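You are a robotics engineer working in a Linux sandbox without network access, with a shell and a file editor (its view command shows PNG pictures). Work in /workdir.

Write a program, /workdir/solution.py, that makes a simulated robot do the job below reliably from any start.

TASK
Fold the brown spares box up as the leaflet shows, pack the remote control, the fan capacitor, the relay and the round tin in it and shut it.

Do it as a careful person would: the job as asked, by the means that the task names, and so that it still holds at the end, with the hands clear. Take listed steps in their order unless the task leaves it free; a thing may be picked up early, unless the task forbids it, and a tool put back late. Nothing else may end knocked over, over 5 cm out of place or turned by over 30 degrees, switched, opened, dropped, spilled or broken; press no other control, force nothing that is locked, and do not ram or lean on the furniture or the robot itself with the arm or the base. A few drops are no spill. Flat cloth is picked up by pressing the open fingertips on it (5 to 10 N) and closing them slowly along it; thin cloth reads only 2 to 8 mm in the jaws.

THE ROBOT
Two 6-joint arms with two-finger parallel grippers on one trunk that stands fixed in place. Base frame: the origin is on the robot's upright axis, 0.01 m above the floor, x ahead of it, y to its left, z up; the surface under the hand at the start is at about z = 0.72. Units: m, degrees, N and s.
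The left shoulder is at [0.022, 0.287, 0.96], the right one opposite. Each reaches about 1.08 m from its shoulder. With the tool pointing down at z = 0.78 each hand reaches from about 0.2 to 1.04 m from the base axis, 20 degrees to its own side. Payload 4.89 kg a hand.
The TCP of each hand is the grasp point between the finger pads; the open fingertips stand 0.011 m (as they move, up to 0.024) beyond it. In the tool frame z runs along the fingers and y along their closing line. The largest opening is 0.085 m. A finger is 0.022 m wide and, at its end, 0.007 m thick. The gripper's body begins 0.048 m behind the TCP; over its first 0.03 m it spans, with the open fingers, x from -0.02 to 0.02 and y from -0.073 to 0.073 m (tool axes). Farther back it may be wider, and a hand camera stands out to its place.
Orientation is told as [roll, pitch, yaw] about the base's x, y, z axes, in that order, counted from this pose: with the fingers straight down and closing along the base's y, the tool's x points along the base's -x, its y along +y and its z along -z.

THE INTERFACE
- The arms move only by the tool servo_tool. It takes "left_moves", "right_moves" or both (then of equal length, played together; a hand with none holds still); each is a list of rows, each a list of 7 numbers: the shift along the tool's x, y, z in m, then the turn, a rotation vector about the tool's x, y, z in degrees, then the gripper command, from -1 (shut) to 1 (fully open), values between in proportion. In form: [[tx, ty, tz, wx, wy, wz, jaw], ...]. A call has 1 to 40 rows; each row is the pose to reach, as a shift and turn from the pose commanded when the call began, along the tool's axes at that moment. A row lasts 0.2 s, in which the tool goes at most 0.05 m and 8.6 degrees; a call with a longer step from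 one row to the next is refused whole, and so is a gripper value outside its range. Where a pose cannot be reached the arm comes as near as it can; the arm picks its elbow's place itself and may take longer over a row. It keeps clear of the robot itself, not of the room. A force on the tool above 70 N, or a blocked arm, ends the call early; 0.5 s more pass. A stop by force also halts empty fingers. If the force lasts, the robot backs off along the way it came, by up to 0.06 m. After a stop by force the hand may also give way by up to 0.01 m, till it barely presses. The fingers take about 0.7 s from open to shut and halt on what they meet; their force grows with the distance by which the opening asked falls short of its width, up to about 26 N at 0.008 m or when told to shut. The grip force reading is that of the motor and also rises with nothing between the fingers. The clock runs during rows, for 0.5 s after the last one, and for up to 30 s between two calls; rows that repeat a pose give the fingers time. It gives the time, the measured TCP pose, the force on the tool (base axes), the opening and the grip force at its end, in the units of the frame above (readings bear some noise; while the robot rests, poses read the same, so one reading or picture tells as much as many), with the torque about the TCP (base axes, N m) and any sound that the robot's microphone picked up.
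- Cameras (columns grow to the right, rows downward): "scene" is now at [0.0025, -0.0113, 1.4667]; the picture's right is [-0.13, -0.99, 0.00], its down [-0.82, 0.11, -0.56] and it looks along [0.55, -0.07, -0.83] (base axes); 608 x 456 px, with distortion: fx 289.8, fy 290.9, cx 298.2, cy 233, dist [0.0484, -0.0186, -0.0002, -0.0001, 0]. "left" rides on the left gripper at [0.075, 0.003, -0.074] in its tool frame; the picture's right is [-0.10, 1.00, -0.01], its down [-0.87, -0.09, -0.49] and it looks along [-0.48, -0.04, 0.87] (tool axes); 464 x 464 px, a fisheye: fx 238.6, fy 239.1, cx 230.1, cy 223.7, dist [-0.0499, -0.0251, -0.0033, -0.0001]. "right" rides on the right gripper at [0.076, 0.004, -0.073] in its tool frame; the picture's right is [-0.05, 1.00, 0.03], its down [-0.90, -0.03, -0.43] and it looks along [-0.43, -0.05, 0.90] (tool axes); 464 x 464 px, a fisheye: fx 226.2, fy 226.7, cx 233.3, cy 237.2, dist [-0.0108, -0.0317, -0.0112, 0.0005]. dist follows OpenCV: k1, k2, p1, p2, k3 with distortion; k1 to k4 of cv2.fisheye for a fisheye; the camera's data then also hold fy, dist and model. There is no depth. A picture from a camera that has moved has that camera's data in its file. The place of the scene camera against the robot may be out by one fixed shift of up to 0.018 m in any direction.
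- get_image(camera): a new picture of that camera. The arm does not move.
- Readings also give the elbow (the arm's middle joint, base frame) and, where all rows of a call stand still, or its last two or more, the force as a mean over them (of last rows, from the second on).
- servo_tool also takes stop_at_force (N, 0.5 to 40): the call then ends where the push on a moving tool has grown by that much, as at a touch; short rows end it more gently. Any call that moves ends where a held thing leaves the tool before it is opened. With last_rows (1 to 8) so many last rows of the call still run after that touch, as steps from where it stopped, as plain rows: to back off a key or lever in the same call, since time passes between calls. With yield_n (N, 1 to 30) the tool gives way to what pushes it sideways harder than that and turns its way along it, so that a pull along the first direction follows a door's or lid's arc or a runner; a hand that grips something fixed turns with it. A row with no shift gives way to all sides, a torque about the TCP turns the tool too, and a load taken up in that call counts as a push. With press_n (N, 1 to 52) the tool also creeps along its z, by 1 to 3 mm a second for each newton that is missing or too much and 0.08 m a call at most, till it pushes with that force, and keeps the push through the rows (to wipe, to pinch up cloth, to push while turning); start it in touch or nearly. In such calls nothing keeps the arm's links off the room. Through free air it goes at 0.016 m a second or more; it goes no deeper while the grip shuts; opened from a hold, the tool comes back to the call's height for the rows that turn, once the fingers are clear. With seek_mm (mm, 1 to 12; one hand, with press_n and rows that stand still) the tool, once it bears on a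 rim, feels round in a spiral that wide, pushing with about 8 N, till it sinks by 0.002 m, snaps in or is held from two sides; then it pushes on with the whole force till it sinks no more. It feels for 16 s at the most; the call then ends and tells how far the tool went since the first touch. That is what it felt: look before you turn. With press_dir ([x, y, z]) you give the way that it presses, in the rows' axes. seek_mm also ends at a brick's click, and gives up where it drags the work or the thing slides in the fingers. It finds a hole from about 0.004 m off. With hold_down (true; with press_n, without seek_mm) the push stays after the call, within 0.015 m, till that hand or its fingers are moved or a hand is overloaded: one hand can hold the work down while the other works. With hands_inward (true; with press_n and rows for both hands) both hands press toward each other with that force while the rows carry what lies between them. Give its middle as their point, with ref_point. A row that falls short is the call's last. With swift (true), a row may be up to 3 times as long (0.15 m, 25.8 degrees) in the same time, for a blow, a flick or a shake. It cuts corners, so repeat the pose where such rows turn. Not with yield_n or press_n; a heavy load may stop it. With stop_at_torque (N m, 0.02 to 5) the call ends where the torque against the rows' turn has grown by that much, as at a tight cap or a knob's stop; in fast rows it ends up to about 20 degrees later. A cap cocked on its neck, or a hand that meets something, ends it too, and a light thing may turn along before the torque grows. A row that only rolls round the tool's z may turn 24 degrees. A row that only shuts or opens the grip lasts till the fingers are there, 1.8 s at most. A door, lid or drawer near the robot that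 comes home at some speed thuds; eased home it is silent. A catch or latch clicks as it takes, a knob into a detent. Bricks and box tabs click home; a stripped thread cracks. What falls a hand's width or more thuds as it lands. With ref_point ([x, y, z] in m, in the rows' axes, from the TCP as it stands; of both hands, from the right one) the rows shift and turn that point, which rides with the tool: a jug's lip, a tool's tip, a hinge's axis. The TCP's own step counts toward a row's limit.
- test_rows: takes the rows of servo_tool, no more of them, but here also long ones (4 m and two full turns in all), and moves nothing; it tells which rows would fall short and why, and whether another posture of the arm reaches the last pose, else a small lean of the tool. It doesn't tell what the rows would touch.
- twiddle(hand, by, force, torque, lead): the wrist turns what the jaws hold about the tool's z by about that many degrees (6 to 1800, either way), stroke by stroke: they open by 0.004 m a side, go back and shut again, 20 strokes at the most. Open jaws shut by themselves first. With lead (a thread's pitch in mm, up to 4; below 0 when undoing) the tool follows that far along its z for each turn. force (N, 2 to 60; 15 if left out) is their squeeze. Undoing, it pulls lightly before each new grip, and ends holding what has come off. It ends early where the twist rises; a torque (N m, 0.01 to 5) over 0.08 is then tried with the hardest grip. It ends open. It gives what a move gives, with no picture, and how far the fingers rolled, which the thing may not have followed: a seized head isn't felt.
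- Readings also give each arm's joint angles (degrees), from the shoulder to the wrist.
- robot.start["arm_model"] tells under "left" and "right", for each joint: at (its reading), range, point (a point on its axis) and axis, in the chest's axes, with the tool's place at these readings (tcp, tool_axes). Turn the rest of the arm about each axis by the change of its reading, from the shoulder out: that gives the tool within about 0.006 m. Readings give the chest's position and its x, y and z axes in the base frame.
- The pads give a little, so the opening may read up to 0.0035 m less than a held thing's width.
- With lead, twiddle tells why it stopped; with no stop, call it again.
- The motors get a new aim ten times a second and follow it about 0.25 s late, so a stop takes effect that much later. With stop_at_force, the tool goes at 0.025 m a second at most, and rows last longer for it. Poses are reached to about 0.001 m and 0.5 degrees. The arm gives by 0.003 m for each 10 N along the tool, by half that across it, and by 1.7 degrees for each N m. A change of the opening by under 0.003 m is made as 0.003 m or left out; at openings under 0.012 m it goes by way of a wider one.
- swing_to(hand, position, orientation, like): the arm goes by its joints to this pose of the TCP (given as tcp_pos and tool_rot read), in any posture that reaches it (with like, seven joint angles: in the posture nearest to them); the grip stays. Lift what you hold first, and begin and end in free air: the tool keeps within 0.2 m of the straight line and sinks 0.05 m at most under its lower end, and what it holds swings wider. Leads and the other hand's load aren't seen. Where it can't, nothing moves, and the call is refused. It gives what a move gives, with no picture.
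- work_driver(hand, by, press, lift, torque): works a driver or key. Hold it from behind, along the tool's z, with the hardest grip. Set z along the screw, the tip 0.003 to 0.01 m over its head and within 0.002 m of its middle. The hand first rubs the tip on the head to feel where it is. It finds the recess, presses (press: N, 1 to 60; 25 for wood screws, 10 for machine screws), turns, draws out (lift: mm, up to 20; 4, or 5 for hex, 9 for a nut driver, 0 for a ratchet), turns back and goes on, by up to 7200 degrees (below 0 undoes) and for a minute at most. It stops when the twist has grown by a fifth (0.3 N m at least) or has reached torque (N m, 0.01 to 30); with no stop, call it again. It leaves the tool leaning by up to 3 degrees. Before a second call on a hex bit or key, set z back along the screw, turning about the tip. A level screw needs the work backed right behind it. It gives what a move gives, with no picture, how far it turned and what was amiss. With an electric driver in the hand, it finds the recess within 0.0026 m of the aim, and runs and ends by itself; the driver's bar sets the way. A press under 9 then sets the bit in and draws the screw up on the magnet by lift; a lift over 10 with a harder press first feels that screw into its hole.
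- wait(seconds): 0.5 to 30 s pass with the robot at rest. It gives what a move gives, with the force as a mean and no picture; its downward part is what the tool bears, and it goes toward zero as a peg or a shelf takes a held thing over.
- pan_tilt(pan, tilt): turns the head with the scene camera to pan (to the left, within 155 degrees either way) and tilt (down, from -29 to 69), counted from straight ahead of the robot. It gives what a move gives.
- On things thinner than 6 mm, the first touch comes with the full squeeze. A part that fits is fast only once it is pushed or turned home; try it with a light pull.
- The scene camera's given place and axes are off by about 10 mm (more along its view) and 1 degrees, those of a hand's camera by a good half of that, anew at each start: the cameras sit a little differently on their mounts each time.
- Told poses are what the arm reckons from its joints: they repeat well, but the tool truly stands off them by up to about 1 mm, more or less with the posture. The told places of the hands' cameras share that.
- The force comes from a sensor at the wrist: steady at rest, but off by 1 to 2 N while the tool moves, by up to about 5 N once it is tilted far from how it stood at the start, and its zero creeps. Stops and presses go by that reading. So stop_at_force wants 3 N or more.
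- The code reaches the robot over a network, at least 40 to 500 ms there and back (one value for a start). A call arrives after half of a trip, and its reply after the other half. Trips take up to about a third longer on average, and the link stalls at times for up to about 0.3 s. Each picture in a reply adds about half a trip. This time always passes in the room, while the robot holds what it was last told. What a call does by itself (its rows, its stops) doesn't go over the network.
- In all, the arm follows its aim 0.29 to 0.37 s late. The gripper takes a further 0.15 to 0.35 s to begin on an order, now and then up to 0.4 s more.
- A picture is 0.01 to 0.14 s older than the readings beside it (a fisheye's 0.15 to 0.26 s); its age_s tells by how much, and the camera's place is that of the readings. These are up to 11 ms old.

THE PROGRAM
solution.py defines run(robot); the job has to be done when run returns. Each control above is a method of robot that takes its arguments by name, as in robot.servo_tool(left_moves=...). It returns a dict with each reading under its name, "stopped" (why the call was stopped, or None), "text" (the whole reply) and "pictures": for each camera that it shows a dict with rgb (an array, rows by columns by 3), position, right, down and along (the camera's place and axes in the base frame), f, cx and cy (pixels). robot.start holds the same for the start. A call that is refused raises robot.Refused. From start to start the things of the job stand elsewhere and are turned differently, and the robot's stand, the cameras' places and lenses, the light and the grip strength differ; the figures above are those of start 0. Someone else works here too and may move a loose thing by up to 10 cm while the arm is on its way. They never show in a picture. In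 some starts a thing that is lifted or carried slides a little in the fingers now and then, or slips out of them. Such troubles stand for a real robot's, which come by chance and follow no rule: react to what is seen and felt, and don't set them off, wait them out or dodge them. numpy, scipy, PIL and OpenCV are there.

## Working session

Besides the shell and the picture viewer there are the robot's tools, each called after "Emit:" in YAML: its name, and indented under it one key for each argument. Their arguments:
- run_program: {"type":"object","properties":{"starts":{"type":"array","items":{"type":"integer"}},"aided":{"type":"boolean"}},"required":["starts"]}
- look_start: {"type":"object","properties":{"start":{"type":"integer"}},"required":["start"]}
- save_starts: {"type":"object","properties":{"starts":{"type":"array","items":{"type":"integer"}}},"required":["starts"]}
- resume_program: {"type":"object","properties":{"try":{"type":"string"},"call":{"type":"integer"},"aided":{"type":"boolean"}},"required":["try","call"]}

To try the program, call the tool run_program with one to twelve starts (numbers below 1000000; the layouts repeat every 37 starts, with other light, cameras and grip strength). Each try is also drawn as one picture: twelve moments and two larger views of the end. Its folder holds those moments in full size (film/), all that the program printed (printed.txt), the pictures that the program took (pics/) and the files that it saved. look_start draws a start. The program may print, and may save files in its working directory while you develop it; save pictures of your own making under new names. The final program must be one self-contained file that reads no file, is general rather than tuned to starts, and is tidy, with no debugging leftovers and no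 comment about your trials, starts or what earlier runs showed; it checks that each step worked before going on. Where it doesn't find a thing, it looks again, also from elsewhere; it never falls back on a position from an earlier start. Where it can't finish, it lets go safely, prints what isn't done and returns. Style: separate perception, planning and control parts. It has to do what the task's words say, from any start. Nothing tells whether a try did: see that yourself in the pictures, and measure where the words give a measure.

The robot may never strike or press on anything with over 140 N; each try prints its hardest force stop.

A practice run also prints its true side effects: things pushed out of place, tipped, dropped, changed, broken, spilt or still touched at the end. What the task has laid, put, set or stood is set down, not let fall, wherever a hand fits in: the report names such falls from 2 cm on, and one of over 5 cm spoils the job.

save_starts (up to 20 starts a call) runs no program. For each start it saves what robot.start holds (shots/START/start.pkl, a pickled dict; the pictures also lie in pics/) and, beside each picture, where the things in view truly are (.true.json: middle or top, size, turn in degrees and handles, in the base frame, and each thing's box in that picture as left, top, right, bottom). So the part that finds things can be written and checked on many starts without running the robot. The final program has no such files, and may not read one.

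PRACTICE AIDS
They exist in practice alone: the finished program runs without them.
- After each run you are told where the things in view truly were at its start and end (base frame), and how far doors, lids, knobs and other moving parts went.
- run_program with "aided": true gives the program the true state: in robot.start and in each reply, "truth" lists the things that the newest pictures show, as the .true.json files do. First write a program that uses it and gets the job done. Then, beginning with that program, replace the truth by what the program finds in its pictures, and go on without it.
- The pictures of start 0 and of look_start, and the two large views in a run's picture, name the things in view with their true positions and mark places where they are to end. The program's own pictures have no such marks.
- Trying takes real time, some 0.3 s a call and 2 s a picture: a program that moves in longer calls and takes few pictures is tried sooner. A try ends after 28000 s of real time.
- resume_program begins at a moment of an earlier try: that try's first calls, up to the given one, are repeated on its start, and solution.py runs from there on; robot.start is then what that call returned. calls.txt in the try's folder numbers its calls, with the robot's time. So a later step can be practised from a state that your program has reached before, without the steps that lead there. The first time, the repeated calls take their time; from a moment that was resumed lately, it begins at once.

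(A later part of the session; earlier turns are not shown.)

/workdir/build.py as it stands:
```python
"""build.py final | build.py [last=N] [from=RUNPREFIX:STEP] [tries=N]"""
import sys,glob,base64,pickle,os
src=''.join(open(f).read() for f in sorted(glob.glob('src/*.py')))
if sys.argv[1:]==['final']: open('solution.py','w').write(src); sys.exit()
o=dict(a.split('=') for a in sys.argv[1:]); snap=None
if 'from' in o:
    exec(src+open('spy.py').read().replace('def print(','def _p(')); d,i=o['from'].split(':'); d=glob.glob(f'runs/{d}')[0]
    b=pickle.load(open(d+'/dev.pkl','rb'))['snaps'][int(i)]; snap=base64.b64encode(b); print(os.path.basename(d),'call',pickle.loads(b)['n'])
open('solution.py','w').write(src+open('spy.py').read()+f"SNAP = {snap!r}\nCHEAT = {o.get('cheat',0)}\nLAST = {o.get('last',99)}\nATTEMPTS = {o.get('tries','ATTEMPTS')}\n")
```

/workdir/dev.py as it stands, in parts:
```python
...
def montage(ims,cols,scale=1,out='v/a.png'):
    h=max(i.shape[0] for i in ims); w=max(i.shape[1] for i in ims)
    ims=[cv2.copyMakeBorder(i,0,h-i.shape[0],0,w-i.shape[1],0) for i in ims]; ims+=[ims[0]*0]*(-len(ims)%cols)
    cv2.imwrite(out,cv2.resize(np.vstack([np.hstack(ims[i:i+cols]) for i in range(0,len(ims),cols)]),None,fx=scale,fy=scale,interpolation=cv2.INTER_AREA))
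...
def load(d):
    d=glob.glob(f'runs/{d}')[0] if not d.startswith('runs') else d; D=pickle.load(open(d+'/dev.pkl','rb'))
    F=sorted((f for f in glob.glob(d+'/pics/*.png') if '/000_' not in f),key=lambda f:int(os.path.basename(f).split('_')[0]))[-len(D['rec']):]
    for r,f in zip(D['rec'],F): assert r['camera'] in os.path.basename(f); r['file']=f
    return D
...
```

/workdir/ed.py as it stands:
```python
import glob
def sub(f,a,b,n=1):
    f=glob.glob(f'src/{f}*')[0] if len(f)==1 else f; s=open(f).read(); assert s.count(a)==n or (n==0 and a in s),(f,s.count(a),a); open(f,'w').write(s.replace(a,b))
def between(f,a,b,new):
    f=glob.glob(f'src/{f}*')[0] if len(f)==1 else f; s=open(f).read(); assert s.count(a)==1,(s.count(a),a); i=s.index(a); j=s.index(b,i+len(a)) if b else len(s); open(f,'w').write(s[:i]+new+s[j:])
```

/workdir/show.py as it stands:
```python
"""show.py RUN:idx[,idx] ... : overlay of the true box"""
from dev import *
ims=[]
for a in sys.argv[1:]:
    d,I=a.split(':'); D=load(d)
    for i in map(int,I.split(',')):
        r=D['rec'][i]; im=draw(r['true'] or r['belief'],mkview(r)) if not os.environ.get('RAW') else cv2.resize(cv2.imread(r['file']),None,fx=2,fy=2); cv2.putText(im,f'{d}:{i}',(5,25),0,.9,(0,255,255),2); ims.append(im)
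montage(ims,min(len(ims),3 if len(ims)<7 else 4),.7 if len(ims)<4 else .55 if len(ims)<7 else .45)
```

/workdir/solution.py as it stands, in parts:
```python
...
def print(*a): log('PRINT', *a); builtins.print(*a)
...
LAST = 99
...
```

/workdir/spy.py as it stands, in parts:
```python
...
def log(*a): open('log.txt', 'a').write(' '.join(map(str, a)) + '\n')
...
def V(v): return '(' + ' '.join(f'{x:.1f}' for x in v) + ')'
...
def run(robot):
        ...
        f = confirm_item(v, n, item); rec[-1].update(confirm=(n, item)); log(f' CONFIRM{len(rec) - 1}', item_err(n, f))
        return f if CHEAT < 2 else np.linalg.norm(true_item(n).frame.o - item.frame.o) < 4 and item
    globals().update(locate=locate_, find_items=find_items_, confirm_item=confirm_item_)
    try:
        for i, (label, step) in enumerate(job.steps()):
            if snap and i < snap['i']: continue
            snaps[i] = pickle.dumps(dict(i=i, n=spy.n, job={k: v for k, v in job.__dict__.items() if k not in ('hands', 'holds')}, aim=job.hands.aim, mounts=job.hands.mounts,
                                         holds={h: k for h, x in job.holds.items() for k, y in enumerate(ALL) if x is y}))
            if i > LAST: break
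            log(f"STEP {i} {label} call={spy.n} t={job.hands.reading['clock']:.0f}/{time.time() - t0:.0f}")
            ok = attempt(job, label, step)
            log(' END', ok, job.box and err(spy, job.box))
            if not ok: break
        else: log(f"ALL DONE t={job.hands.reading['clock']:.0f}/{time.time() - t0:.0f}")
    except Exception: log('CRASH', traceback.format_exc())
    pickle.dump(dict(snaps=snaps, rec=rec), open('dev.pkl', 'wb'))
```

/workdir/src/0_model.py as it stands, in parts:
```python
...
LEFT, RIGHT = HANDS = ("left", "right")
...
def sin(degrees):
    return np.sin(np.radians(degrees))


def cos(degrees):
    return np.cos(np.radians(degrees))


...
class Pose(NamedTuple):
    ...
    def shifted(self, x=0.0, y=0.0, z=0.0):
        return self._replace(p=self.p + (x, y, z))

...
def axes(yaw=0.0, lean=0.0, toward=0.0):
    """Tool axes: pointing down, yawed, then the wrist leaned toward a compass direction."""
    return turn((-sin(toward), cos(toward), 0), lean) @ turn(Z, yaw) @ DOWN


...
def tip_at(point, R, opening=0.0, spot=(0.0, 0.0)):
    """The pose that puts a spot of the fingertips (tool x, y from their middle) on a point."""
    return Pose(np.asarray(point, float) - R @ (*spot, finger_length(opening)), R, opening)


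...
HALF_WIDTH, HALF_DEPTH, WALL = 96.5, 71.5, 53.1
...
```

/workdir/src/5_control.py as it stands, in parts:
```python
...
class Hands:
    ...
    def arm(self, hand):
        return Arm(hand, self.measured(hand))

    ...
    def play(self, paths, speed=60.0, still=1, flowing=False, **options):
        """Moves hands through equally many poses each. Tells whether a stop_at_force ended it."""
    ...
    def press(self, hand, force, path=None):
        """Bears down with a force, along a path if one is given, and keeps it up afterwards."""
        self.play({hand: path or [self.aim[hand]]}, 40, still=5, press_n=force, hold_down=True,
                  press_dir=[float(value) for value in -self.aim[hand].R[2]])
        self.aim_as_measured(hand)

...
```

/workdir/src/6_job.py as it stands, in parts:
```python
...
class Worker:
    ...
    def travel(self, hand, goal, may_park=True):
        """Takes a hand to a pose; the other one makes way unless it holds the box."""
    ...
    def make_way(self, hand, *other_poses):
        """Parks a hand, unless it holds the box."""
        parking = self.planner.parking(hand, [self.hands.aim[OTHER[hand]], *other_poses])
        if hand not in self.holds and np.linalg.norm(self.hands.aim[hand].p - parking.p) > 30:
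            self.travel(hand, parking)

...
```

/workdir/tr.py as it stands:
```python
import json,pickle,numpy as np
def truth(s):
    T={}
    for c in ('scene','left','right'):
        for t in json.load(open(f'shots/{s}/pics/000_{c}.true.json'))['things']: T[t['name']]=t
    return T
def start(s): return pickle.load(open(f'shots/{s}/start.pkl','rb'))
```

```bash
cd /workdir && cat > L <<'E'
#!/bin/bash
# L RUN_START [first_step [last_step]]  e.g. L 051_start0 6 6
f=$(ls -d runs/*$1 | sort -V | tail -1)/log.txt
awk -v a=${2:-0} -v b=${3:-${2:-99}} '/^STEP/{s=$2} s>=a&&s<=b' $f | cut -c1-${W:-260}
E
./L 051_start0 3 11 | grep -v '^  [0-9]* [LR]([^)]*)\(w[0-9.]*\)\? *$'
```

```text
STEP 3 fold in the right front ear call=64 t=156/235
  70 L(1.1 46.7 7.2)F(-5.1 -4.3 29.0) press_n=30 
 LOOK12 err(-0.1 -0.7 0.7 -0.1) 
  78 R(65.4 -41.4 18.0) RS=82 RFE=144 
  79 seconds=4 
  80 R(65.7 -98.5 17.4) RFE=83 
 LOOK13 err(0.5 -0.3 0.7 -0.0) RFE=97/83 RFE:97.5
  CHEAT
 END True err(0.0 0.0 0.7 0.0) 
STEP 4 fold in the left front ear call=83 t=201/297
  88 R(-64.8 -41.1 17.4) LS=84 LFE=146 moved(1.6 1.8 -0.1) 
  89 seconds=4 
  90 R(-66.5 -96.3 16.7) LS=82 LFE=84 
 LOOK14 err(0.1 -0.2 0.7 0.4) LFE=97/84 LFE:97.5
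  CHEAT
 END True err(0.0 0.0 0.7 0.0) 
STEP 5 fold up the front wall call=93 t=227/338
  98 R(-0.4 -193.3 0.4)F(1.7 -9.2 4.6) 
  99 R(-0.7 -175.7 56.5)F(-0.4 -6.1 1.5) FW=18 WT=14 IW=12 
  100 R(-1.2 -191.4 18.2)F(1.2 -6.2 1.1) FW=5 WT=4 IW=4 
  101 R(-1.2 -200.0 4.2) WT=1 IW=1 
  102 Fl(0.0 0.8 28.9) R(-0.4 -193.1 0.5)F(0.4 -7.2 4.5) 
  103 R(-0.6 -180.4 16.8)F(-0.6 -0.0 -2.7) FW=12 WT=4 IW=4 
  104 R(-0.2 -156.3 35.3)F(0.4 -1.6 -3.0) FW=24 WT=9 IW=8 
  105 R(0.2 -116.6 69.8)F(-0.6 -1.6 -3.2) FW=60 WT=7 IW=6 
  106 R(0.1 -80.1 33.4)F(1.2 -4.4 0.6) LFE=90 RFE=90 FW=90 WT=-1 IW=1 
  107 seconds=4 
  108 R(0.0 -182.3 33.2) LFE=84 FW=50 
  110 R(49.1 -114.3 156.1)w85.0 RFE=83 
 LOOK15 None
  CHEAT
 END True err(0.0 0.0 0.7 0.0) 
STEP 6 roll the front wall over and lock it call=111 t=274/416
  117 R(-0.2 -103.8 82.4)w58.1 LFE=89 RFE=89 FW=88 WT=4 IW=3 
  118 R(-0.9 -80.5 80.5)w58.9F(0.3 -2.7 1.4) LFE=102 RFE=100 FW=92 WT=12 IW=10 
  119 R(-0.4 -62.2 64.4)w58.5 LFE=107 RFE=105 WT=41 IW=14 
  120 R(-0.4 -53.3 48.0)w55.0F(-0.5 -3.2 7.3) WT=47 IW=37 
  121 R(-0.4 -51.3 44.1)w52.3F(0.3 -4.0 15.9) LFE=105 WT=40 IW=52 
  122 R(-0.5 -52.7 43.2)w44.5F(-0.8 -5.1 24.8) LFE=103 RFE=102 WT=32 IW=68 
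  123 R(-0.5 -55.2 27.8)w35.9F(0.5 0.5 3.6) LS=85 RS=85 LFE=92 RFE=92 FW=90 WT=45 IW=88 
  124 R(-0.8 -58.9 25.4)w29.3F(-0.2 0.9 3.9) LFE=89 RFE=89 IW=100 
  125 R(-0.6 -63.1 22.8)w20.7F(0.3 1.5 3.4) LS=87 RS=87 WT=48 IW=111 
  126 R(-0.3 -68.4 20.1)w9.4 WT=58 IW=122 
  127 R(-0.3 -66.3 21.5)w14.8F(-0.2 3.2 0.5) WT=52 IW=118 
  128 R(-0.9 -65.9 17.0)w14.8F(-0.2 2.8 2.3) IW=120 
  129 R(-0.7 -67.9 15.4)w9.4F(-0.7 0.3 3.0) WT=58 IW=122 
  132 L(-65.4 -65.3 80.8) moved(0.2 1.5 -0.1) 
  135 L(-65.0 -66.3 60.4)F(-2.5 -2.4 37.2) press_n=38 WT=60 IW=119 
  136 R(-0.9 -68.8 14.4)w14.0 LS=89 RS=89 WT=90 IW=91 !! heard: click, click
 LOOK16 err(0.3 0.8 0.7 0.1)  FW:89.7
 END True err(0.3 0.8 0.7 0.1) 
STEP 7 fold in the right back ear call=146 t=348/519
  152 R(1.0 -68.5 7.6)w9.4F(-0.7 -6.3 23.3) press_n=25 
 LOOK17 err(0.4 0.4 0.7 0.0) IW=90/92
  160 L(68.8 35.8 31.9) RBE=158 
  161 seconds=4 
  162 L(65.0 99.5 31.8) RBE=92 
  164 L(-134.9 3.3 159.2)w85.0F(3.0 -1.6 -0.8) 
 LOOK18 err(0.5 1.8 0.7 0.3) IW=90/92 RBE=96/92 RBE:96.0
  CHEAT
 END True err(0.0 0.0 0.7 0.0) IW=90/92
STEP 8 fold in the left back ear call=165 t=390/582
  166 L(-134.7 3.5 159.1)w85.0F(3.0 -1.7 -0.9) 
  170 L(-68.9 34.3 32.3) LBE=160 
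  171 seconds=4 
  172 L(-64.7 96.9 31.5) LBE=93 
 LOOK19 err(0.9 1.7 0.7 -0.0) IW=90/92 LBE=117/93 LBE:117.0
  CHEAT
 END True err(0.0 0.0 0.7 0.0) IW=90/92
STEP 9 fold up the back wall call=175 t=416/626
  180 R(1.2 -68.1 7.4)w9.4F(1.1 1.7 2.7) press_n=2 
  181 R(0.8 -68.6 7.9)w9.4F(0.6 -0.5 2.8) moved(-0.0 -1.7 0.2) tilt7 
  182 L(-107.7 290.3 12.6) tilt7 
  183 L(-64.3 278.8 12.7) tilt7 
  184 R(0.5 -68.1 7.4)w9.4 LID=5 
  185 R(0.8 -68.0 7.3)w9.4F(0.5 -6.3 24.5) press_n=25 
  186 L(-67.4 54.5 205.9) LID=10 moved(0.8 1.9 -0.5) 
  187 seconds=5 
  188 L(-66.6 248.2 106.9) LID=0 
 LOOK20 err(0.8 1.1 0.7 -0.4) IW=90/92 BW=43/-0 BW:42.9
  CHEAT
  194 L(-126.3 77.5 229.8)w85.0 BW=42 
 LOOK21 err(2.3 0.5 0.7 0.5) IW=90/92 RBE=95/92 BW:43.9
 END True err(2.3 0.5 0.7 0.5) IW=90/92 RBE=95/92
STEP 10 fold in the lid's right wing call=195 t=468/713
  196 R(0.4 -69.1 0.4)w32.4F(-1.3 -0.7 8.0) WT=87 
  204 R(2.8 -68.0 7.6)w9.7 IW=94 
  205 R(3.6 -68.0 8.0)w9.7 moved(-5.0 -6.0 45.4) 
  206 R(3.5 -68.0 7.6)w9.4F(-6.6 -3.5 24.6) press_n=25 
  208 L(119.0 167.0 235.1)w85.0F(-1.9 1.4 3.8) 
 LOOK22 err(1.0 0.1 0.7 0.1) WT=90/87 IW=90/94 RBE=95/92
  210 L(119.1 167.1 235.2)w85.0F(-2.0 1.4 3.6) 
  211 L(142.7 214.0 138.8)w30.4F(-2.0 0.6 3.5) 
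  212 L(142.1 214.0 139.5)w30.4F(-1.9 0.6 3.5) 
  213 L(124.1 177.1 103.8)w12.5F(-1.8 0.7 3.4) 
  214 L(123.7 177.2 104.3)w2.7F(-2.0 0.7 3.5) 
  215 L(81.2 157.1 125.4)w2.7F(2.8 -0.1 1.3) RW=110 
  216 seconds=0.5 
  217 L(107.3 158.1 124.1)w2.7F(-1.1 2.6 3.5) RW=61 
  218 L(107.0 157.6 123.7)w25.0 RW=59 
 LOOK23 err(0.3 1.4 0.7 -0.5) WT=90/87 IW=90/94 RBE=95/92 RW=81/59 RW:81.0
  CHEAT
  224 L(137.0 202.5 137.7)w37.8F(-1.6 -0.5 3.3) 
  225 L(136.9 172.9 110.8)w37.8F(-1.4 -0.3 3.1) 
  226 L(91.9 168.0 110.7)w39.4F(1.5 0.6 3.9) RW=109 
  227 L(77.1 169.8 106.5)w20.3F(-0.1 2.2 5.7) RW=144 moved(-0.3 1.0 1.2) 
  228 L(73.4 170.0 104.9)w16.8F(-0.4 0.9 3.6) RW=153 !! stopped in row 3 (left hand): the held thing left the tool; the commanded pose is now the measured one
  229 seconds=4.2 
  230 L(127.2 194.4 142.7)w48.0F(-1.0 -0.4 2.9) RW=90 
  231 L(127.1 194.2 142.6)w48.0F(-1.2 -0.3 3.0) 
 LOOK24 err(-0.3 -0.4 0.7 -0.5) WT=90/87 IW=90/94 RW=108/90 RW:108.0
  CHEAT
 END True err(0.0 0.0 0.7 0.0) WT=90/87 IW=90/94
STEP 11 fold in the lid's left wing call=233 t=551/834
  234 R(3.4 -69.4 0.1)w32.4F(-0.2 -1.4 13.4) WT=85 
  243 R(0.1 -68.2 8.0)w9.4 moved(3.5 -0.8 -16.0) 
  244 R(-0.2 -68.0 7.8)w9.4F(-3.8 -5.2 24.7) press_n=25 
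 LOOK25 err(1.5 0.1 0.7 -0.1) WT=90/85 IW=90/95 BW=37/41 RW=75/90
  CHEAT
  249 L(-142.1 216.9 135.9)w30.0F(-0.4 -1.1 2.8) 
  252 L(-123.5 178.3 101.3)w2.7F(0.6 -0.1 3.4) 
  253 L(-81.8 157.9 123.0)w3.1F(-1.5 0.6 4.0) LW=109 
  254 seconds=0.5 
  255 L(-106.9 159.4 121.4)w2.7F(0.4 0.8 2.6) LID=-2 LW=62 
  256 L(-106.8 159.4 121.3)w25.0 LW=59 
 LOOK26 err(3.1 -0.7 0.7 0.1) WT=90/85 IW=90/95 BW=39/41 LW=78/59 RW=76/90 LW:78.0
  CHEAT
  262 L(-136.7 206.0 134.7)w37.4F(-1.0 -0.4 3.6) 
  263 L(-137.3 174.7 107.8)w37.4F(-1.5 -0.0 3.7) 
  264 L(-91.5 170.3 107.7)w38.6F(-3.5 -1.2 2.4) LW=108 
  265 L(-80.3 171.0 103.9)w22.2F(-4.8 -0.7 2.8) LW=138 moved(3.0 1.6 -1.1) 
  266 L(-74.7 172.4 101.9)w17.9F(-3.0 -1.0 2.9) LW=149 
  267 seconds=4.2 
  268 L(-129.9 197.1 139.9)w47.6F(-1.5 -1.0 3.5) Fr(0.5 0.0 24.1) LW=88 
  269 L(-130.0 196.9 139.9)w47.6F(-1.3 -0.7 3.2) 
 LOOK27 err(-0.2 0.7 0.7 -0.1) WT=90/85 IW=90/95 LW=100/88 LW:100.5
  CHEAT
  273 L(-19.1 242.9 234.1)w85.0F(-1.9 -0.0 3.5) 
 LOOK28 err(-0.1 -1.0 0.7 -0.1) WT=90/85 IW=90/95 RW=84/90 LW:87.9
  CHEAT
  275 L(-19.1 242.8 234.0)w85.0F(-1.8 -0.3 3.6) 
 LOOK29 err(0.6 0.0 0.7 -0.1) WT=90/85 IW=90/95 LW=114/88 LW:114.0
  CHEAT
PRINT fold in the lid's left wing: the fold isn't seen to have stayed
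  280 R(-0.8 -69.7 0.5)w32.4F(-0.1 -1.5 9.0) 
 END False err(0.5 -0.3 0.7 -0.1) WT=90/84 IW=90/95
```

```bash
cd /workdir && ./L 051_start7 2; ./L 051_start26 2;  ./L 051_start4 1 2| grep -v '^  [0-9]* [LR]([^)]*)\(w[0-9.]*\)\? *$'
```

```text
STEP 2 fold up the left side call=49 t=119/163
  50 L(128.2 30.6 122.6)w84.8 
  51 L(-168.0 10.7 80.0) 
  52 L(-168.5 12.5 16.4) moved(-0.2 1.6 0.9) 
  53 L(-168.6 12.9 5.3) 
  54 L(-160.5 11.6 2.2)F(-14.8 2.2 6.1) 
  55 L(-152.7 9.4 20.5) moved(2.6 0.4 -1.0) 
  56 L(-170.9 9.6 5.5) 
  57 L(-160.5 10.1 1.8)F(-11.3 1.3 5.3) 
  58 L(-135.4 10.1 37.2) Fr(-1.9 -0.7 38.7) 
  59 L(-69.8 10.5 29.1) 
  60 seconds=10 
  61 L(-134.9 9.6 33.3) 
  62 L(-134.7 10.1 79.4) 
  63 L(-15.9 55.9 128.7)w85.1 
 LOOK11 err(0.8 0.9 -0.3 0.1) LS=39/0 RS=88/86 LFE=-12/0 RFE=-10/-12 LBE=-8/0 LS:39.5
  CHEAT
  65 L(-15.9 55.7 128.7)w85.1 
  66 L(29.8 54.1 142.3)w85.1 
 LOOK12 err(-0.0 1.0 -0.3 -0.2)  LS:-1.1
  68 L(29.8 54.1 142.3)w85.1 
  69 L(-14.1 149.6 141.8)w85.1 
 LOOK13 err(0.1 1.1 -0.3 -0.0)  LS:-1.7
PRINT fold up the left side: the fold isn't seen to have stayed
  71 L(-13.8 149.5 141.6)w85.1 
  72 L(4.6 198.7 187.2)w85.1 
  73 R(-0.5 -44.2 21.0) 
  74 R(-0.6 -44.0 20.8)w8.1 
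  75 R(-0.1 -97.7 66.3)w8.1 
 END False err(0.9 2.2 -0.3 0.5) 
STEP 2 fold up the left side call=48 t=98/146
  49 L(117.8 59.4 121.7)w84.8 
  50 L(-169.6 12.2 79.4) 
  51 L(-169.6 11.3 14.7) 
  52 L(-169.2 10.9 3.8) 
  53 L(-161.6 11.7 0.6)F(-16.9 1.6 13.5) 
  54 L(-158.6 11.8 17.2)F(-15.7 5.0 0.8) LS=18 moved(1.9 0.2 0.1) 
  55 L(-171.1 10.8 3.8) LS=2 
  56 L(-165.4 11.8 1.4) Fr(-0.1 -4.5 4.5) !! stopped in row 8 (left hand): the force on the tool passed its limit at 74 N (the readings are from after the stop); the commanded pose is now the measured one
PRINT fold up the left side: stopped in row 8 (left hand): the force on the tool passed its limit at 74 N (the readings are from after the stop); the commanded pose is now the measured one
  57 L(-165.8 11.3 0.7) !! stopped in row 1 (left hand): the force on the tool passed its limit at 70 N (the readings are from after the stop); the commanded pose is now the measured one
 END False err(-4.6 2.1 -1.0 0.4) LS=26/2
STEP 1 fold up the right side call=26 t=44/59
  28 R(0.2 -45.0 80.4)F(1.6 -3.1 -0.3) 
  29 R(-0.8 -45.5 14.9)F(1.8 -2.7 0.0) 
  30 R(-0.8 -45.6 14.9)F(1.7 -2.8 0.2) 
  31 R(-0.7 -45.5 10.2)F(-8.6 -7.4 37.8) press_n=40 
 LOOK9 err(-0.4 0.4 0.0 0.2) 
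  39 L(160.0 11.0 3.5)F(18.7 -0.5 0.5) 
  40 L(154.5 11.0 25.0)F(16.0 1.2 3.0) RS=26 
  41 L(167.5 9.7 6.4) RS=8 
  42 L(160.2 10.5 4.8)F(20.1 -0.7 3.0) RS=11 
  43 L(133.0 10.6 41.0)F(6.1 0.7 4.5) RS=63 
  44 L(68.4 10.8 34.0)F(9.5 0.2 5.3) RS=143 RFE=-15 RBE=-15 
  45 seconds=10 RS=144 RFE=-23 RBE=-23 
  46 L(131.1 9.3 33.4) RS=86 RFE=-10 RBE=-10 
 LOOK10 err(-0.7 0.9 0.0 0.2)  RS:86.6
 END True err(-0.7 0.9 0.0 0.2) 
STEP 2 fold up the left side call=49 t=109/153
  54 L(-160.8 10.7 -0.5)F(-14.5 1.1 7.2) Fr(-3.5 -4.3 38.4) 
  55 L(-158.0 10.0 16.2)F(-13.6 2.9 -0.2) LS=18 moved(2.8 0.3 -0.0) 
  56 L(-171.3 8.7 4.0) LS=3 
  57 L(-161.0 8.8 -0.5)F(-10.5 -1.3 6.3) 
  58 L(-137.7 8.2 35.8)F(-5.7 -0.8 2.8) LS=57 
  59 L(-71.5 10.1 30.2)F(-10.7 0.8 5.3) LS=143 LFE=-16 LBE=-16 
  60 Fr(1.9 -4.2 39.5) seconds=10 LFE=-21 LBE=-21 
  61 L(-131.4 9.0 35.5) LS=85 LFE=-9 LBE=-9 
 LOOK11 err(-0.3 0.2 0.0 0.4)  LS:86.1
 END True err(-0.3 0.2 0.0 0.4) 
```

```bash
cd /workdir && tail -8 runs/051_start26/calls.txt | cut -c1-400; ls runs/051_start26/film; python3 - <<'E'
from dev import *
F=sorted(glob.glob('runs/051_start26/film/*')); ims=[cv2.imread(f) for f in F[-3:]]; print([i.shape for i in ims])
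D=load('051_start26'); ims.append(cv2.imread(D['rec'][5]['file']))
montage(ims,2,.8)
E
grep -n "def side\|def lift" -A22 runs/021_start6/solution.py | head -70
```

```text
50 102.6 s servo_tool
51 104.7 s servo_tool
52 106.1 s servo_tool
53 109.4 s servo_tool
54 111.6 s servo_tool
55 113.5 s servo_tool
56 115.6 s servo_tool
57 116.3 s servo_tool
00_0s.png
01_6s.png
02_15s.png
03_32s.png
04_42s.png
05_54s.png
06_60s.png
07_74s.png
08_81s.png
09_98s.png
10_105s.png
11_116s.png
[(400, 640, 3), (400, 640, 3), (400, 640, 3)]
182:def lift(A,h,hinge,d,L,Rh,stages=((0,7,26),(4,6,60))):
183-    d=np.r_[d,0.]; hinge=np.r_[hinge,0.]; at=(-11*np.sign(Rh[:,0]@d),0,0); ez=np.array([0,0,1.]); z0=-1.5
184-    g=lambda r,z:W(hinge+d*r+ez*z,Rh,at=at)
185-    hop(A,**{h:g(L+7,4)})
186-    for off,pre,top in stages:
187-        a0=np.arcsin(off/L); r=L-pre
188-        mv(A,h,[g(L+3,z0),g(r,z0)],v=1.5,hold=1); A.log('edge')
189-        arc=[g(r*np.cos(a),z0+r*(np.sin(a)-np.sin(a0))) for a in np.arange(a0,np.radians(top),3.5/L)[1:]]
190-        mv(A,h,arc,hold=1); A.log('arc')
191-        if top!=stages[-1][2]: mv(A,h,[g(L+6,r*np.sin(np.radians(top))-5),g(L+6,3)],v=8); A.log('rel')
192-    return g
193-def sweep(A,h,n,ang,q,Rh,a,t=0,back=50):
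194-    f=lambda x:touch(n,{**ang,n:x},q,Rh)
195-    print('  sweep',chk(A,**{h[0]:f(a[-1])},ang={**ang,n:a[-1]}))
196-    mv(A,h,[f(x) for x in a],v=10,hold=1); A.log('to%d'%a[-1])
197-    if t: wait(A,t)
198-    if back: mv(A,h,[f(x) for x in np.arange(a[-1]-10,back-1,-10)],v=15,hold=1); A.log('rel')
199:def side(A,h,sg,y,Rh):
200-    n='LS' if sg<0 else 'RS'
201-    lift(A,h,(sg*96.5,y),(sg,0),53,Rh)
202-    sweep(A,h,n,{},(sg*138,y),Rh,range(80,141,10),6,70)
203-def run(robot):
204-    A=Arms(robot); A.log('start')
205-    side(A,'left',1,20,O(0,10,180)); rebase(A)
206-    mv(A,'right',up(A.cmd['right'],60))
207-    hold(A,'left',(0,45),O(-30,25,150),W((130,-110,90),O(-90,25,-90))); rebase(A)
208-    A.pic('right'); wait(A,.5)
209-    for n,sx in (('RFE',1),('LFE',-1)):
210-        Rh=O(-90,25,-90); ang={'LS':81,'RS':81}; q=(sx*122,-110)
211-        hop(A,right=touch(n,{**ang,n:-15},q,Rh))
212-        sweep(A,'right',n,ang,q,Rh,range(0,91,10),0,0)
213-        sweep(A,'right',n,ang,q,Rh,range(100,141,10),6,60)
214-    mv(A,'right',up(A.cmd['right'],80)); A.pic('right')
```

View /workdir/v/a.png

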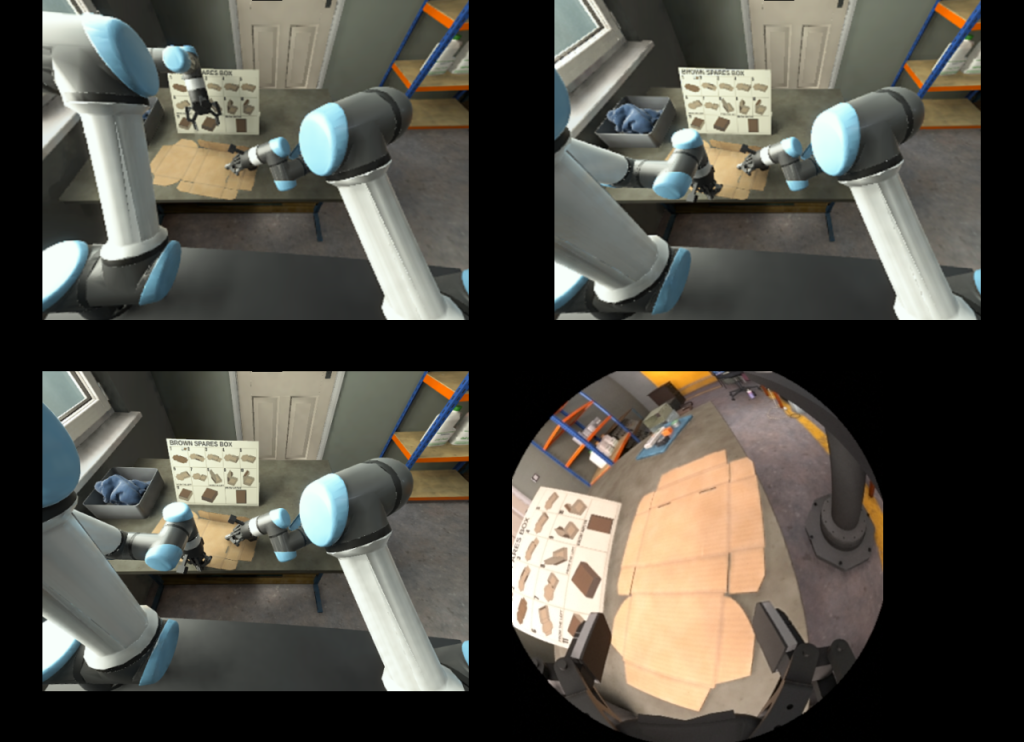

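```bash
cd /workdir && python3 - <<'E'
from ed import *
sub('spy.py','''            if i > LAST: break
''','''            if i > LAST: break
            if 'experiment' in globals() and i >= EXP_AT: experiment(job, spy); break
''')
sub('build.py','''+f"SNAP''','''+(open(o['exp']).read() if 'exp' in o else '')+f"EXP_AT = {o.get('at',0)}\\nSNAP''')
E
cat > x1.py <<'E'
def experiment(job,spy):
    H=job.hands; B=job.box.frame; R=axes()
    at=lambda r,z:B(tip_at((-(HALF_WIDTH+r),10,z),R,spot=(-11,0)))
    job.travel(LEFT,at(60,15))
    for r in (57,):
        H.play({LEFT:[at(r,4)]},still=3)
        for z in (2,1,0,-1,-2,-3,-4,-5,-3,-1,1,3):
            try: H.play({LEFT:[at(r,z)]},7.5,still=3); log('   z',z,V(H.reading['left_ft_force']),V(np.array(H.reading['left_torque'])*10))
            except Failed as e: log('F',z)
    for k in range(3):
        try:
            H.play({LEFT:[at(60,4)]},still=1); H.play({LEFT:[at(56,-1.5),at(46.5,-1.5)]},7.5)
        except Failed as e: log('F')
E
python3 build.py cheat=2 exp=x1.py from=051_start26:2
```

```text
051_start26 call 48
```

Emit:
resume_program:
  try: "051_start26"
  call: 48
  aided: true

```text
start 26: the program ran to its end; ended at 134 s after 22 calls; force stops 3, the hardest at 126 N; side effects: spares box is still touched; picture: runs/052_start26/film.png
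truly, at the start (base frame, m): brown spares box middle [0.527, 0.258, 0.733], turned -8.0 degrees; remote control middle [0.662, -0.234, 0.745], turned 153.0 degrees; brown spares box inside top [0.527, 0.26, 0.735], turned -8.0 degrees; fan capacitor middle [0.614, -0.138, 0.745], turned -26.0 degrees; relay middle [0.597, -0.21, 0.747], turned 162.0 degrees; round tin middle [0.566, -0.252, 0.744], turned -146.0 degrees; brown spares box right front ear middle [0.636, 0.145, 0.733], turned to -0.0 degrees (shut 90.0, open 0.0); brown spares box front wall middle [0.514, 0.161, 0.733], turned to -0.0 degrees (shut 90.0, open 0.0); blue picking tray middle [0.621, -0.207, 0.737], turned -30.0 degrees; brown spares box wall top middle [0.51, 0.131, 0.733], turned to -0.0 degrees (shut 90.0, open 0.0); brown spares box right side middle [0.649, 0.242, 0.733], turned to 0.0 degrees (shut 90.0, open 0.0); brown spares box inner wall middle [0.506, 0.102, 0.733], turned to -0.0 degrees (shut 90.0, open 0.0); box leaflet middle [0.835, 0.298, 0.864], turned -88.0 degrees; brown spares box right back ear middle [0.662, 0.338, 0.733], turned to 0.0 degrees (shut 90.0, open 0.0); brown spares box back wall middle [0.54, 0.355, 0.733], turned to -0.0 degrees (shut 90.0, open 0.0); brown spares box left front ear middle [0.392, 0.178, 0.733], turned to -0.0 degrees (shut 90.0, open 0.0)
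truly, at the end (base frame, m): brown spares box middle [0.531, 0.258, 0.733], turned -7.0 degrees; brown spares box inside top [0.531, 0.26, 0.735], turned -7.0 degrees; fan capacitor middle [0.614, -0.138, 0.745], turned -26.0 degrees; relay middle [0.597, -0.21, 0.747], turned 162.0 degrees; brown spares box front wall middle [0.519, 0.16, 0.733], turned to 0.0 degrees (shut 90.0, open 0.0); brown spares box left side middle [0.409, 0.273, 0.733], turned to 0.0 degrees (shut 90.0, open 0.0); brown spares box wall top middle [0.515, 0.131, 0.733], turned to -0.0 degrees (shut 90.0, open 0.0); brown spares box inner wall middle [0.512, 0.102, 0.733], turned to -0.0 degrees (shut 90.0, open 0.0); brown spares box left back ear middle [0.421, 0.37, 0.733], turned to 0.0 degrees (shut 90.0, open 0.0); brown spares box right front ear middle [0.622, 0.149, 0.759], turned to -10.4 degrees (shut 90.0, open 0.0); brown spares box right side middle [0.629, 0.246, 0.76], turned to 85.8 degrees (shut 90.0, open 0.0); brown spares box left front ear middle [0.397, 0.176, 0.733], turned to 0.0 degrees (shut 90.0, open 0.0); brown spares box back wall middle [0.543, 0.356, 0.733], turned to -0.0 degrees (shut 90.0, open 0.0); brown spares box left lid wing middle [0.444, 0.465, 0.733], turned to 0.0 degrees (shut 90.0, open 0.0); brown spares box right back ear middle [0.646, 0.342, 0.759], turned to -10.4 degrees (shut 90.0, open 0.0); brown spares box lid middle [0.554, 0.448, 0.733], turned to -0.0 degrees (shut 90.0, open 0.0)
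truly, parts that move: brown spares box right front ear turns from 90 (shut) to 0 (open) degrees: -0 at the start, -23.9 to -0 on the way, -10.4 at the end; brown spares box front wall turns from 90 (shut) to 0 (open) degrees: -0 at the start, -0 to -0 on the way, 0 at the end; brown spares box wall top turns from 90 (shut) to 0 (open) degrees: -0 at the start, -0 to -0 on the way, -0 at the end; brown spares box right side turns from 90 (shut) to 0 (open) degrees: 0 at the start, 0 to 144.8 on the way, 85.8 at the end; brown spares box inner wall turns from 90 (shut) to 0 (open) degrees: -0 at the start, -0 to -0 on the way, -0 at the end; brown spares box right back ear turns from 90 (shut) to 0 (open) degrees: 0 at the start, -23.9 to 0 on the way, -10.4 at the end; brown spares box back wall turns from 90 (shut) to 0 (open) degrees: -0 at the start, -0 to -0 on the way, -0 at the end; brown spares box left front ear turns from 90 (shut) to 0 (open) degrees: -0 at the start, -0 to -0 on the way, 0 at the end
```

```bash
cd /workdir && ./L start26
```

```text
  49 L(118.2 59.2 122.0)w84.8 Fr(-2.3 -5.4 39.8) RS=86 RFE=-10 RBE=-10 
  50 L(-169.7 11.7 78.9) 
  51 L(-169.7 11.9 13.8) 
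  52 L(-166.7 11.7 3.0) 
  53 L(-166.0 11.9 1.2) 
   z 2 (-0.1 0.0 1.2) (0.0 -0.2 0.2)
  54 L(-166.2 11.6 0.1) 
   z 1 (-0.1 0.2 1.2) (-0.2 -0.1 0.1)
  55 L(-165.7 11.6 -0.4) 
   z 0 (-0.1 0.1 1.2) (-0.1 0.0 0.1)
  56 L(-165.8 11.6 -0.4)F(-0.1 0.8 6.0) 
   z -1 (0.0 0.8 6.0) (0.0 -0.2 0.2)
  57 L(-165.8 11.6 -0.4)F(-3.1 0.4 9.5) 
   z -2 (-3.0 0.8 9.5) (0.1 0.0 0.1)
  58 L(-165.9 11.4 -0.3)F(-1.4 0.9 12.3) 
   z -3 (-1.3 1.1 12.3) (-0.2 0.0 0.2)
  59 L(-165.9 11.3 -0.3)F(-4.6 0.4 16.1) 
   z -4 (-4.5 1.0 16.1) (0.1 0.0 0.2)
  60 L(-165.9 11.3 -0.3)F(-5.1 0.4 19.4) 
   z -5 (-5.0 1.1 19.4) (0.0 0.4 0.1)
  61 L(-165.9 11.3 -0.3)F(-3.7 0.4 13.2) 
   z -3 (-3.6 0.9 13.2) (-0.1 0.4 0.2)
  62 L(-165.9 11.3 -0.2)F(-0.1 0.8 6.2) 
   z -1 (0.0 0.8 6.2) (0.2 -0.3 0.1)
  63 L(-166.2 12.0 0.2) 
   z 1 (-0.6 0.1 1.2) (-0.1 -0.9 0.1)
  64 L(-166.3 11.8 2.1) 
   z 3 (-0.4 0.4 0.7) (-0.6 -0.4 0.0)
  65 L(-168.7 11.9 3.8) 
  66 L(-162.9 12.7 0.7) Fr(2.5 -3.6 2.1) !! stopped in row 9 (left hand): the force on the tool passed its limit at 70 N (the readings are from after the stop); the commanded pose is now the measured one
F
  67 L(-172.1 11.8 1.8) moved(1.8 0.2 -0.0) 
  68 L(-169.0 12.0 0.8)F(2.3 0.6 2.7) !! stopped in row 7 (left hand): the force on the tool passed its limit at 97 N (the readings are from after the stop); the commanded pose is now the measured one
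F
  69 L(-172.3 12.3 1.3) 
  70 L(-171.3 13.0 1.3)F(-4.1 -0.1 1.1) moved(1.9 -0.6 0.3) !! stopped in row 7 (left hand): the force on the tool passed its limit at 126 N (the readings are from after the stop); the commanded pose is now the measured one
F
```

```bash
cd /workdir && cat > x1.py <<'E'
def experiment(job,spy):
    H=job.hands; B=job.box.frame
    def go(P,v=60,**k):
        try: H.play({LEFT:P},v,**k)
        except Failed: log('F'); H.press(RIGHT,40)
    for lean in (0,-5,-10,5):
        R=axes(0,lean,180)
        at=lambda r,z:B(tip_at((-(HALF_WIDTH+r),10,z+max(0,22*sin(lean))),R,spot=(-11,0)))
        job.travel(LEFT,at(25,10)) if lean==0 else go([at(25,10)])
        go([at(25,-0.5)],25,still=2); dz=H.arm(LEFT).pads[:,2].min()-.5-job.box['z']-3; log('lean',lean,'dz',round(dz,2))
        go([at(25,8),at(59,8)])
        for z,pre in ((0.8,6.5),(1.6,6.5),(0.8,9))if lean<1 else ((.5,6.5),):
            go([at(58,4+dz),at(57,z+dz),at(53-pre,z+dz)],12)
            go([at((53-pre)*cos(a),z+dz+46*sin(a)) for a in (3,6,9)]); go([at(60,7)])
    go([at(60,90)]); 
    job.make_way(LEFT)
    H.press(RIGHT,14)
    for d in ((0,40,0),(40,0,0),(-40,-40,0)):
        try: H.press(RIGHT,14,[H.aim[RIGHT].shifted(*B.R@d)])
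        except Failed: log('F')
E
python3 build.py cheat=2 exp=x1.py from=051_start26:2
```

```text
051_start26 call 48
```

Emit:
resume_program:
  try: "051_start26"
  call: 48
  aided: true

```text
start 26: the program ran to its end; ended at 193 s after 51 calls; force stops 0; side effects: spares box is still touched; picture: runs/053_start26/film.png
truly, at the start (base frame, m): brown spares box middle [0.527, 0.258, 0.733], turned -8.0 degrees; remote control middle [0.662, -0.234, 0.745], turned 153.0 degrees; brown spares box inside top [0.527, 0.26, 0.735], turned -8.0 degrees; fan capacitor middle [0.614, -0.138, 0.745], turned -26.0 degrees; relay middle [0.597, -0.21, 0.747], turned 162.0 degrees; round tin middle [0.566, -0.252, 0.744], turned -146.0 degrees; brown spares box right front ear middle [0.636, 0.145, 0.733], turned to -0.0 degrees (shut 90.0, open 0.0); brown spares box front wall middle [0.514, 0.161, 0.733], turned to -0.0 degrees (shut 90.0, open 0.0); blue picking tray middle [0.621, -0.207, 0.737], turned -30.0 degrees; brown spares box wall top middle [0.51, 0.131, 0.733], turned to -0.0 degrees (shut 90.0, open 0.0); brown spares box right side middle [0.649, 0.242, 0.733], turned to 0.0 degrees (shut 90.0, open 0.0); brown spares box inner wall middle [0.506, 0.102, 0.733], turned to -0.0 degrees (shut 90.0, open 0.0); box leaflet middle [0.835, 0.298, 0.864], turned -88.0 degrees; brown spares box right back ear middle [0.662, 0.338, 0.733], turned to 0.0 degrees (shut 90.0, open 0.0); brown spares box back wall middle [0.54, 0.355, 0.733], turned to -0.0 degrees (shut 90.0, open 0.0); brown spares box left front ear middle [0.392, 0.178, 0.733], turned to -0.0 degrees (shut 90.0, open 0.0)
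truly, at the end (base frame, m): brown spares box middle [0.53, 0.262, 0.733], turned -8.0 degrees; brown spares box inside top [0.53, 0.263, 0.735], turned -8.0 degrees; fan capacitor middle [0.614, -0.138, 0.745], turned -26.0 degrees; relay middle [0.597, -0.21, 0.747], turned 162.0 degrees; brown spares box front wall middle [0.516, 0.164, 0.733], turned to 0.0 degrees (shut 90.0, open 0.0); brown spares box wall top middle [0.512, 0.135, 0.733], turned to -0.0 degrees (shut 90.0, open 0.0); brown spares box inner wall middle [0.508, 0.106, 0.733], turned to -0.0 degrees (shut 90.0, open 0.0); brown spares box right front ear middle [0.619, 0.151, 0.759], turned to -10.4 degrees (shut 90.0, open 0.0); brown spares box right side middle [0.627, 0.248, 0.76], turned to 85.1 degrees (shut 90.0, open 0.0); brown spares box left front ear middle [0.394, 0.182, 0.733], turned to 0.1 degrees (shut 90.0, open 0.0); brown spares box left side middle [0.408, 0.279, 0.733], turned to 0.3 degrees (shut 90.0, open 0.0); brown spares box back wall middle [0.543, 0.359, 0.733], turned to 0.0 degrees (shut 90.0, open 0.0); brown spares box right back ear middle [0.646, 0.343, 0.759], turned to -10.4 degrees (shut 90.0, open 0.0); brown spares box left back ear middle [0.421, 0.375, 0.733], turned to 0.0 degrees (shut 90.0, open 0.0); brown spares box lid middle [0.556, 0.451, 0.733], turned to -0.0 degrees (shut 90.0, open 0.0); brown spares box right lid wing middle [0.668, 0.439, 0.733], turned to 0.0 degrees (shut 90.0, open 0.0)
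truly, parts that move: brown spares box right front ear turns from 90 (shut) to 0 (open) degrees: -0 at the start, -10.4 to -0 on the way, -10.4 at the end; brown spares box front wall turns from 90 (shut) to 0 (open) degrees: -0 at the start, -0 to -0 on the way, 0 at the end; brown spares box wall top turns from 90 (shut) to 0 (open) degrees: -0 at the start, -0 to -0 on the way, -0 at the end; brown spares box right side turns from 90 (shut) to 0 (open) degrees: 0 at the start, 0 to 85.9 on the way, 85.1 at the end; brown spares box inner wall turns from 90 (shut) to 0 (open) degrees: -0 at the start, -0 to -0 on the way, -0 at the end; brown spares box right back ear turns from 90 (shut) to 0 (open) degrees: 0 at the start, -10.4 to 0 on the way, -10.4 at the end; brown spares box back wall turns from 90 (shut) to 0 (open) degrees: -0 at the start, -0 to -0 on the way, 0 at the end; brown spares box left front ear turns from 90 (shut) to 0 (open) degrees: -0 at the start, -0 to 0.1 on the way, 0.1 at the end
```

```bash
cd /workdir && W=150 ./L start26
```

```text
  49 L(118.5 59.1 122.7)w84.8 Fr(-2.7 -5.2 39.3) RS=86 RFE=-10 RBE=-10 
  50 L(-134.2 11.8 79.2) 
  51 L(-134.5 11.5 9.3) 
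  52 L(-134.6 12.1 2.4)F(-1.5 0.9 10.8) 
lean 0 dz 0.43
  53 L(-169.1 11.7 6.8) 
  54 L(-161.4 12.0 0.4)F(-13.2 2.3 6.1) 
  55 L(-161.1 12.4 6.2)F(-11.5 1.7 0.0) LS=6 
  56 L(-171.2 12.4 6.2) LS=0 
  57 L(-161.5 12.3 0.8)F(-12.5 1.9 2.7) 
  58 L(-160.8 12.2 7.4)F(-10.2 1.8 -0.2) LS=7 
  59 L(-170.9 12.1 6.1) LS=0 
  60 L(-161.3 11.9 0.0)F(-15.5 1.9 3.5) moved(2.3 -0.5 -0.5) 
  61 L(-160.6 11.9 6.0)F(-13.9 1.5 0.0) LS=7 
  62 L(-171.7 11.9 6.0) LS=0 
  63 L(-136.9 11.6 10.3) 
  64 L(-136.6 11.2 2.8)F(-2.8 1.2 11.1) 
lean -5 dz -0.09
  65 L(-170.7 11.8 8.3) 
  66 L(-161.4 11.0 0.9)F(-8.0 -1.1 1.8) 
  67 L(-161.0 11.1 6.4)F(-7.7 2.3 -0.3) LS=6 
  68 L(-171.9 10.8 7.3) LS=1 
  69 L(-161.7 10.9 0.9)F(-7.6 -0.5 1.6) 
  70 L(-161.3 10.6 7.1)F(-7.1 -0.1 -1.0) LS=7 
  71 L(-172.5 10.1 6.8) LS=0 
  72 L(-161.3 10.3 0.6)F(-14.7 1.9 3.7) 
  73 L(-161.2 10.2 6.8)F(-12.6 2.2 0.3) LS=7 
  74 L(-171.9 10.4 7.3) LS=0 
  75 L(-137.2 10.7 11.0) 
  76 L(-137.3 10.5 4.1)F(-4.3 0.7 13.1) 
lean -10 dz 0.26
  77 L(-171.0 10.5 8.7) 
  78 L(-161.6 10.2 2.2)F(-7.7 -0.9 2.0) 
  79 L(-161.0 10.3 8.2)F(-8.0 -0.4 -0.4) LS=7 
  80 L(-172.3 10.7 8.1) LS=0 
  81 L(-161.3 10.9 2.6)F(-6.6 0.2 1.3) 
  82 L(-158.0 11.2 9.9) 
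  83 L(-172.2 10.9 8.1) 
  84 L(-161.4 10.7 1.7)F(-14.0 1.9 4.3) 
  85 L(-161.2 10.7 8.1)F(-14.1 2.2 1.0) Fr(2.6 -5.1 38.7) LS=7 
  86 L(-172.4 10.1 7.4) LS=0 
  87 L(-137.3 10.6 10.2) 
  88 L(-137.5 10.7 2.9)F(-3.3 1.4 13.5) 
lean 5 dz 0.1
  89 L(-171.3 10.9 8.2) 
  90 L(-161.2 10.8 0.5)F(-4.8 -0.1 3.5) 
  91 L(-160.8 10.6 6.6)F(-5.1 0.2 -1.0) LS=7 
  92 L(-172.1 10.3 6.9) LS=0 
  93 L(-172.5 10.2 90.2) 
  94 L(-173.0 10.6 90.2) 
  95 L(-86.9 368.5 265.7) 
  96 R(-0.3 -44.3 11.0)F(5.0 -5.9 15.2) press_n=14 
  97 R(0.0 -43.8 10.9)F(2.9 -10.4 13.6) press_n=14 moved(-0.5 37.3 -0.4) 
  98 R(1.9 -44.5 11.2)F(-4.7 -4.5 13.3) press_n=14 moved(32.9 4.2 2.6) 
  99 R(-0.0 -46.3 10.9)F(5.5 -0.2 14.4) press_n=14 moved(-33.8 -36.1 -2.4) 
```

```bash
cd /workdir && python3 show.py 051_start0:13,15,19,23,24,29
```

```text
(no output)
```

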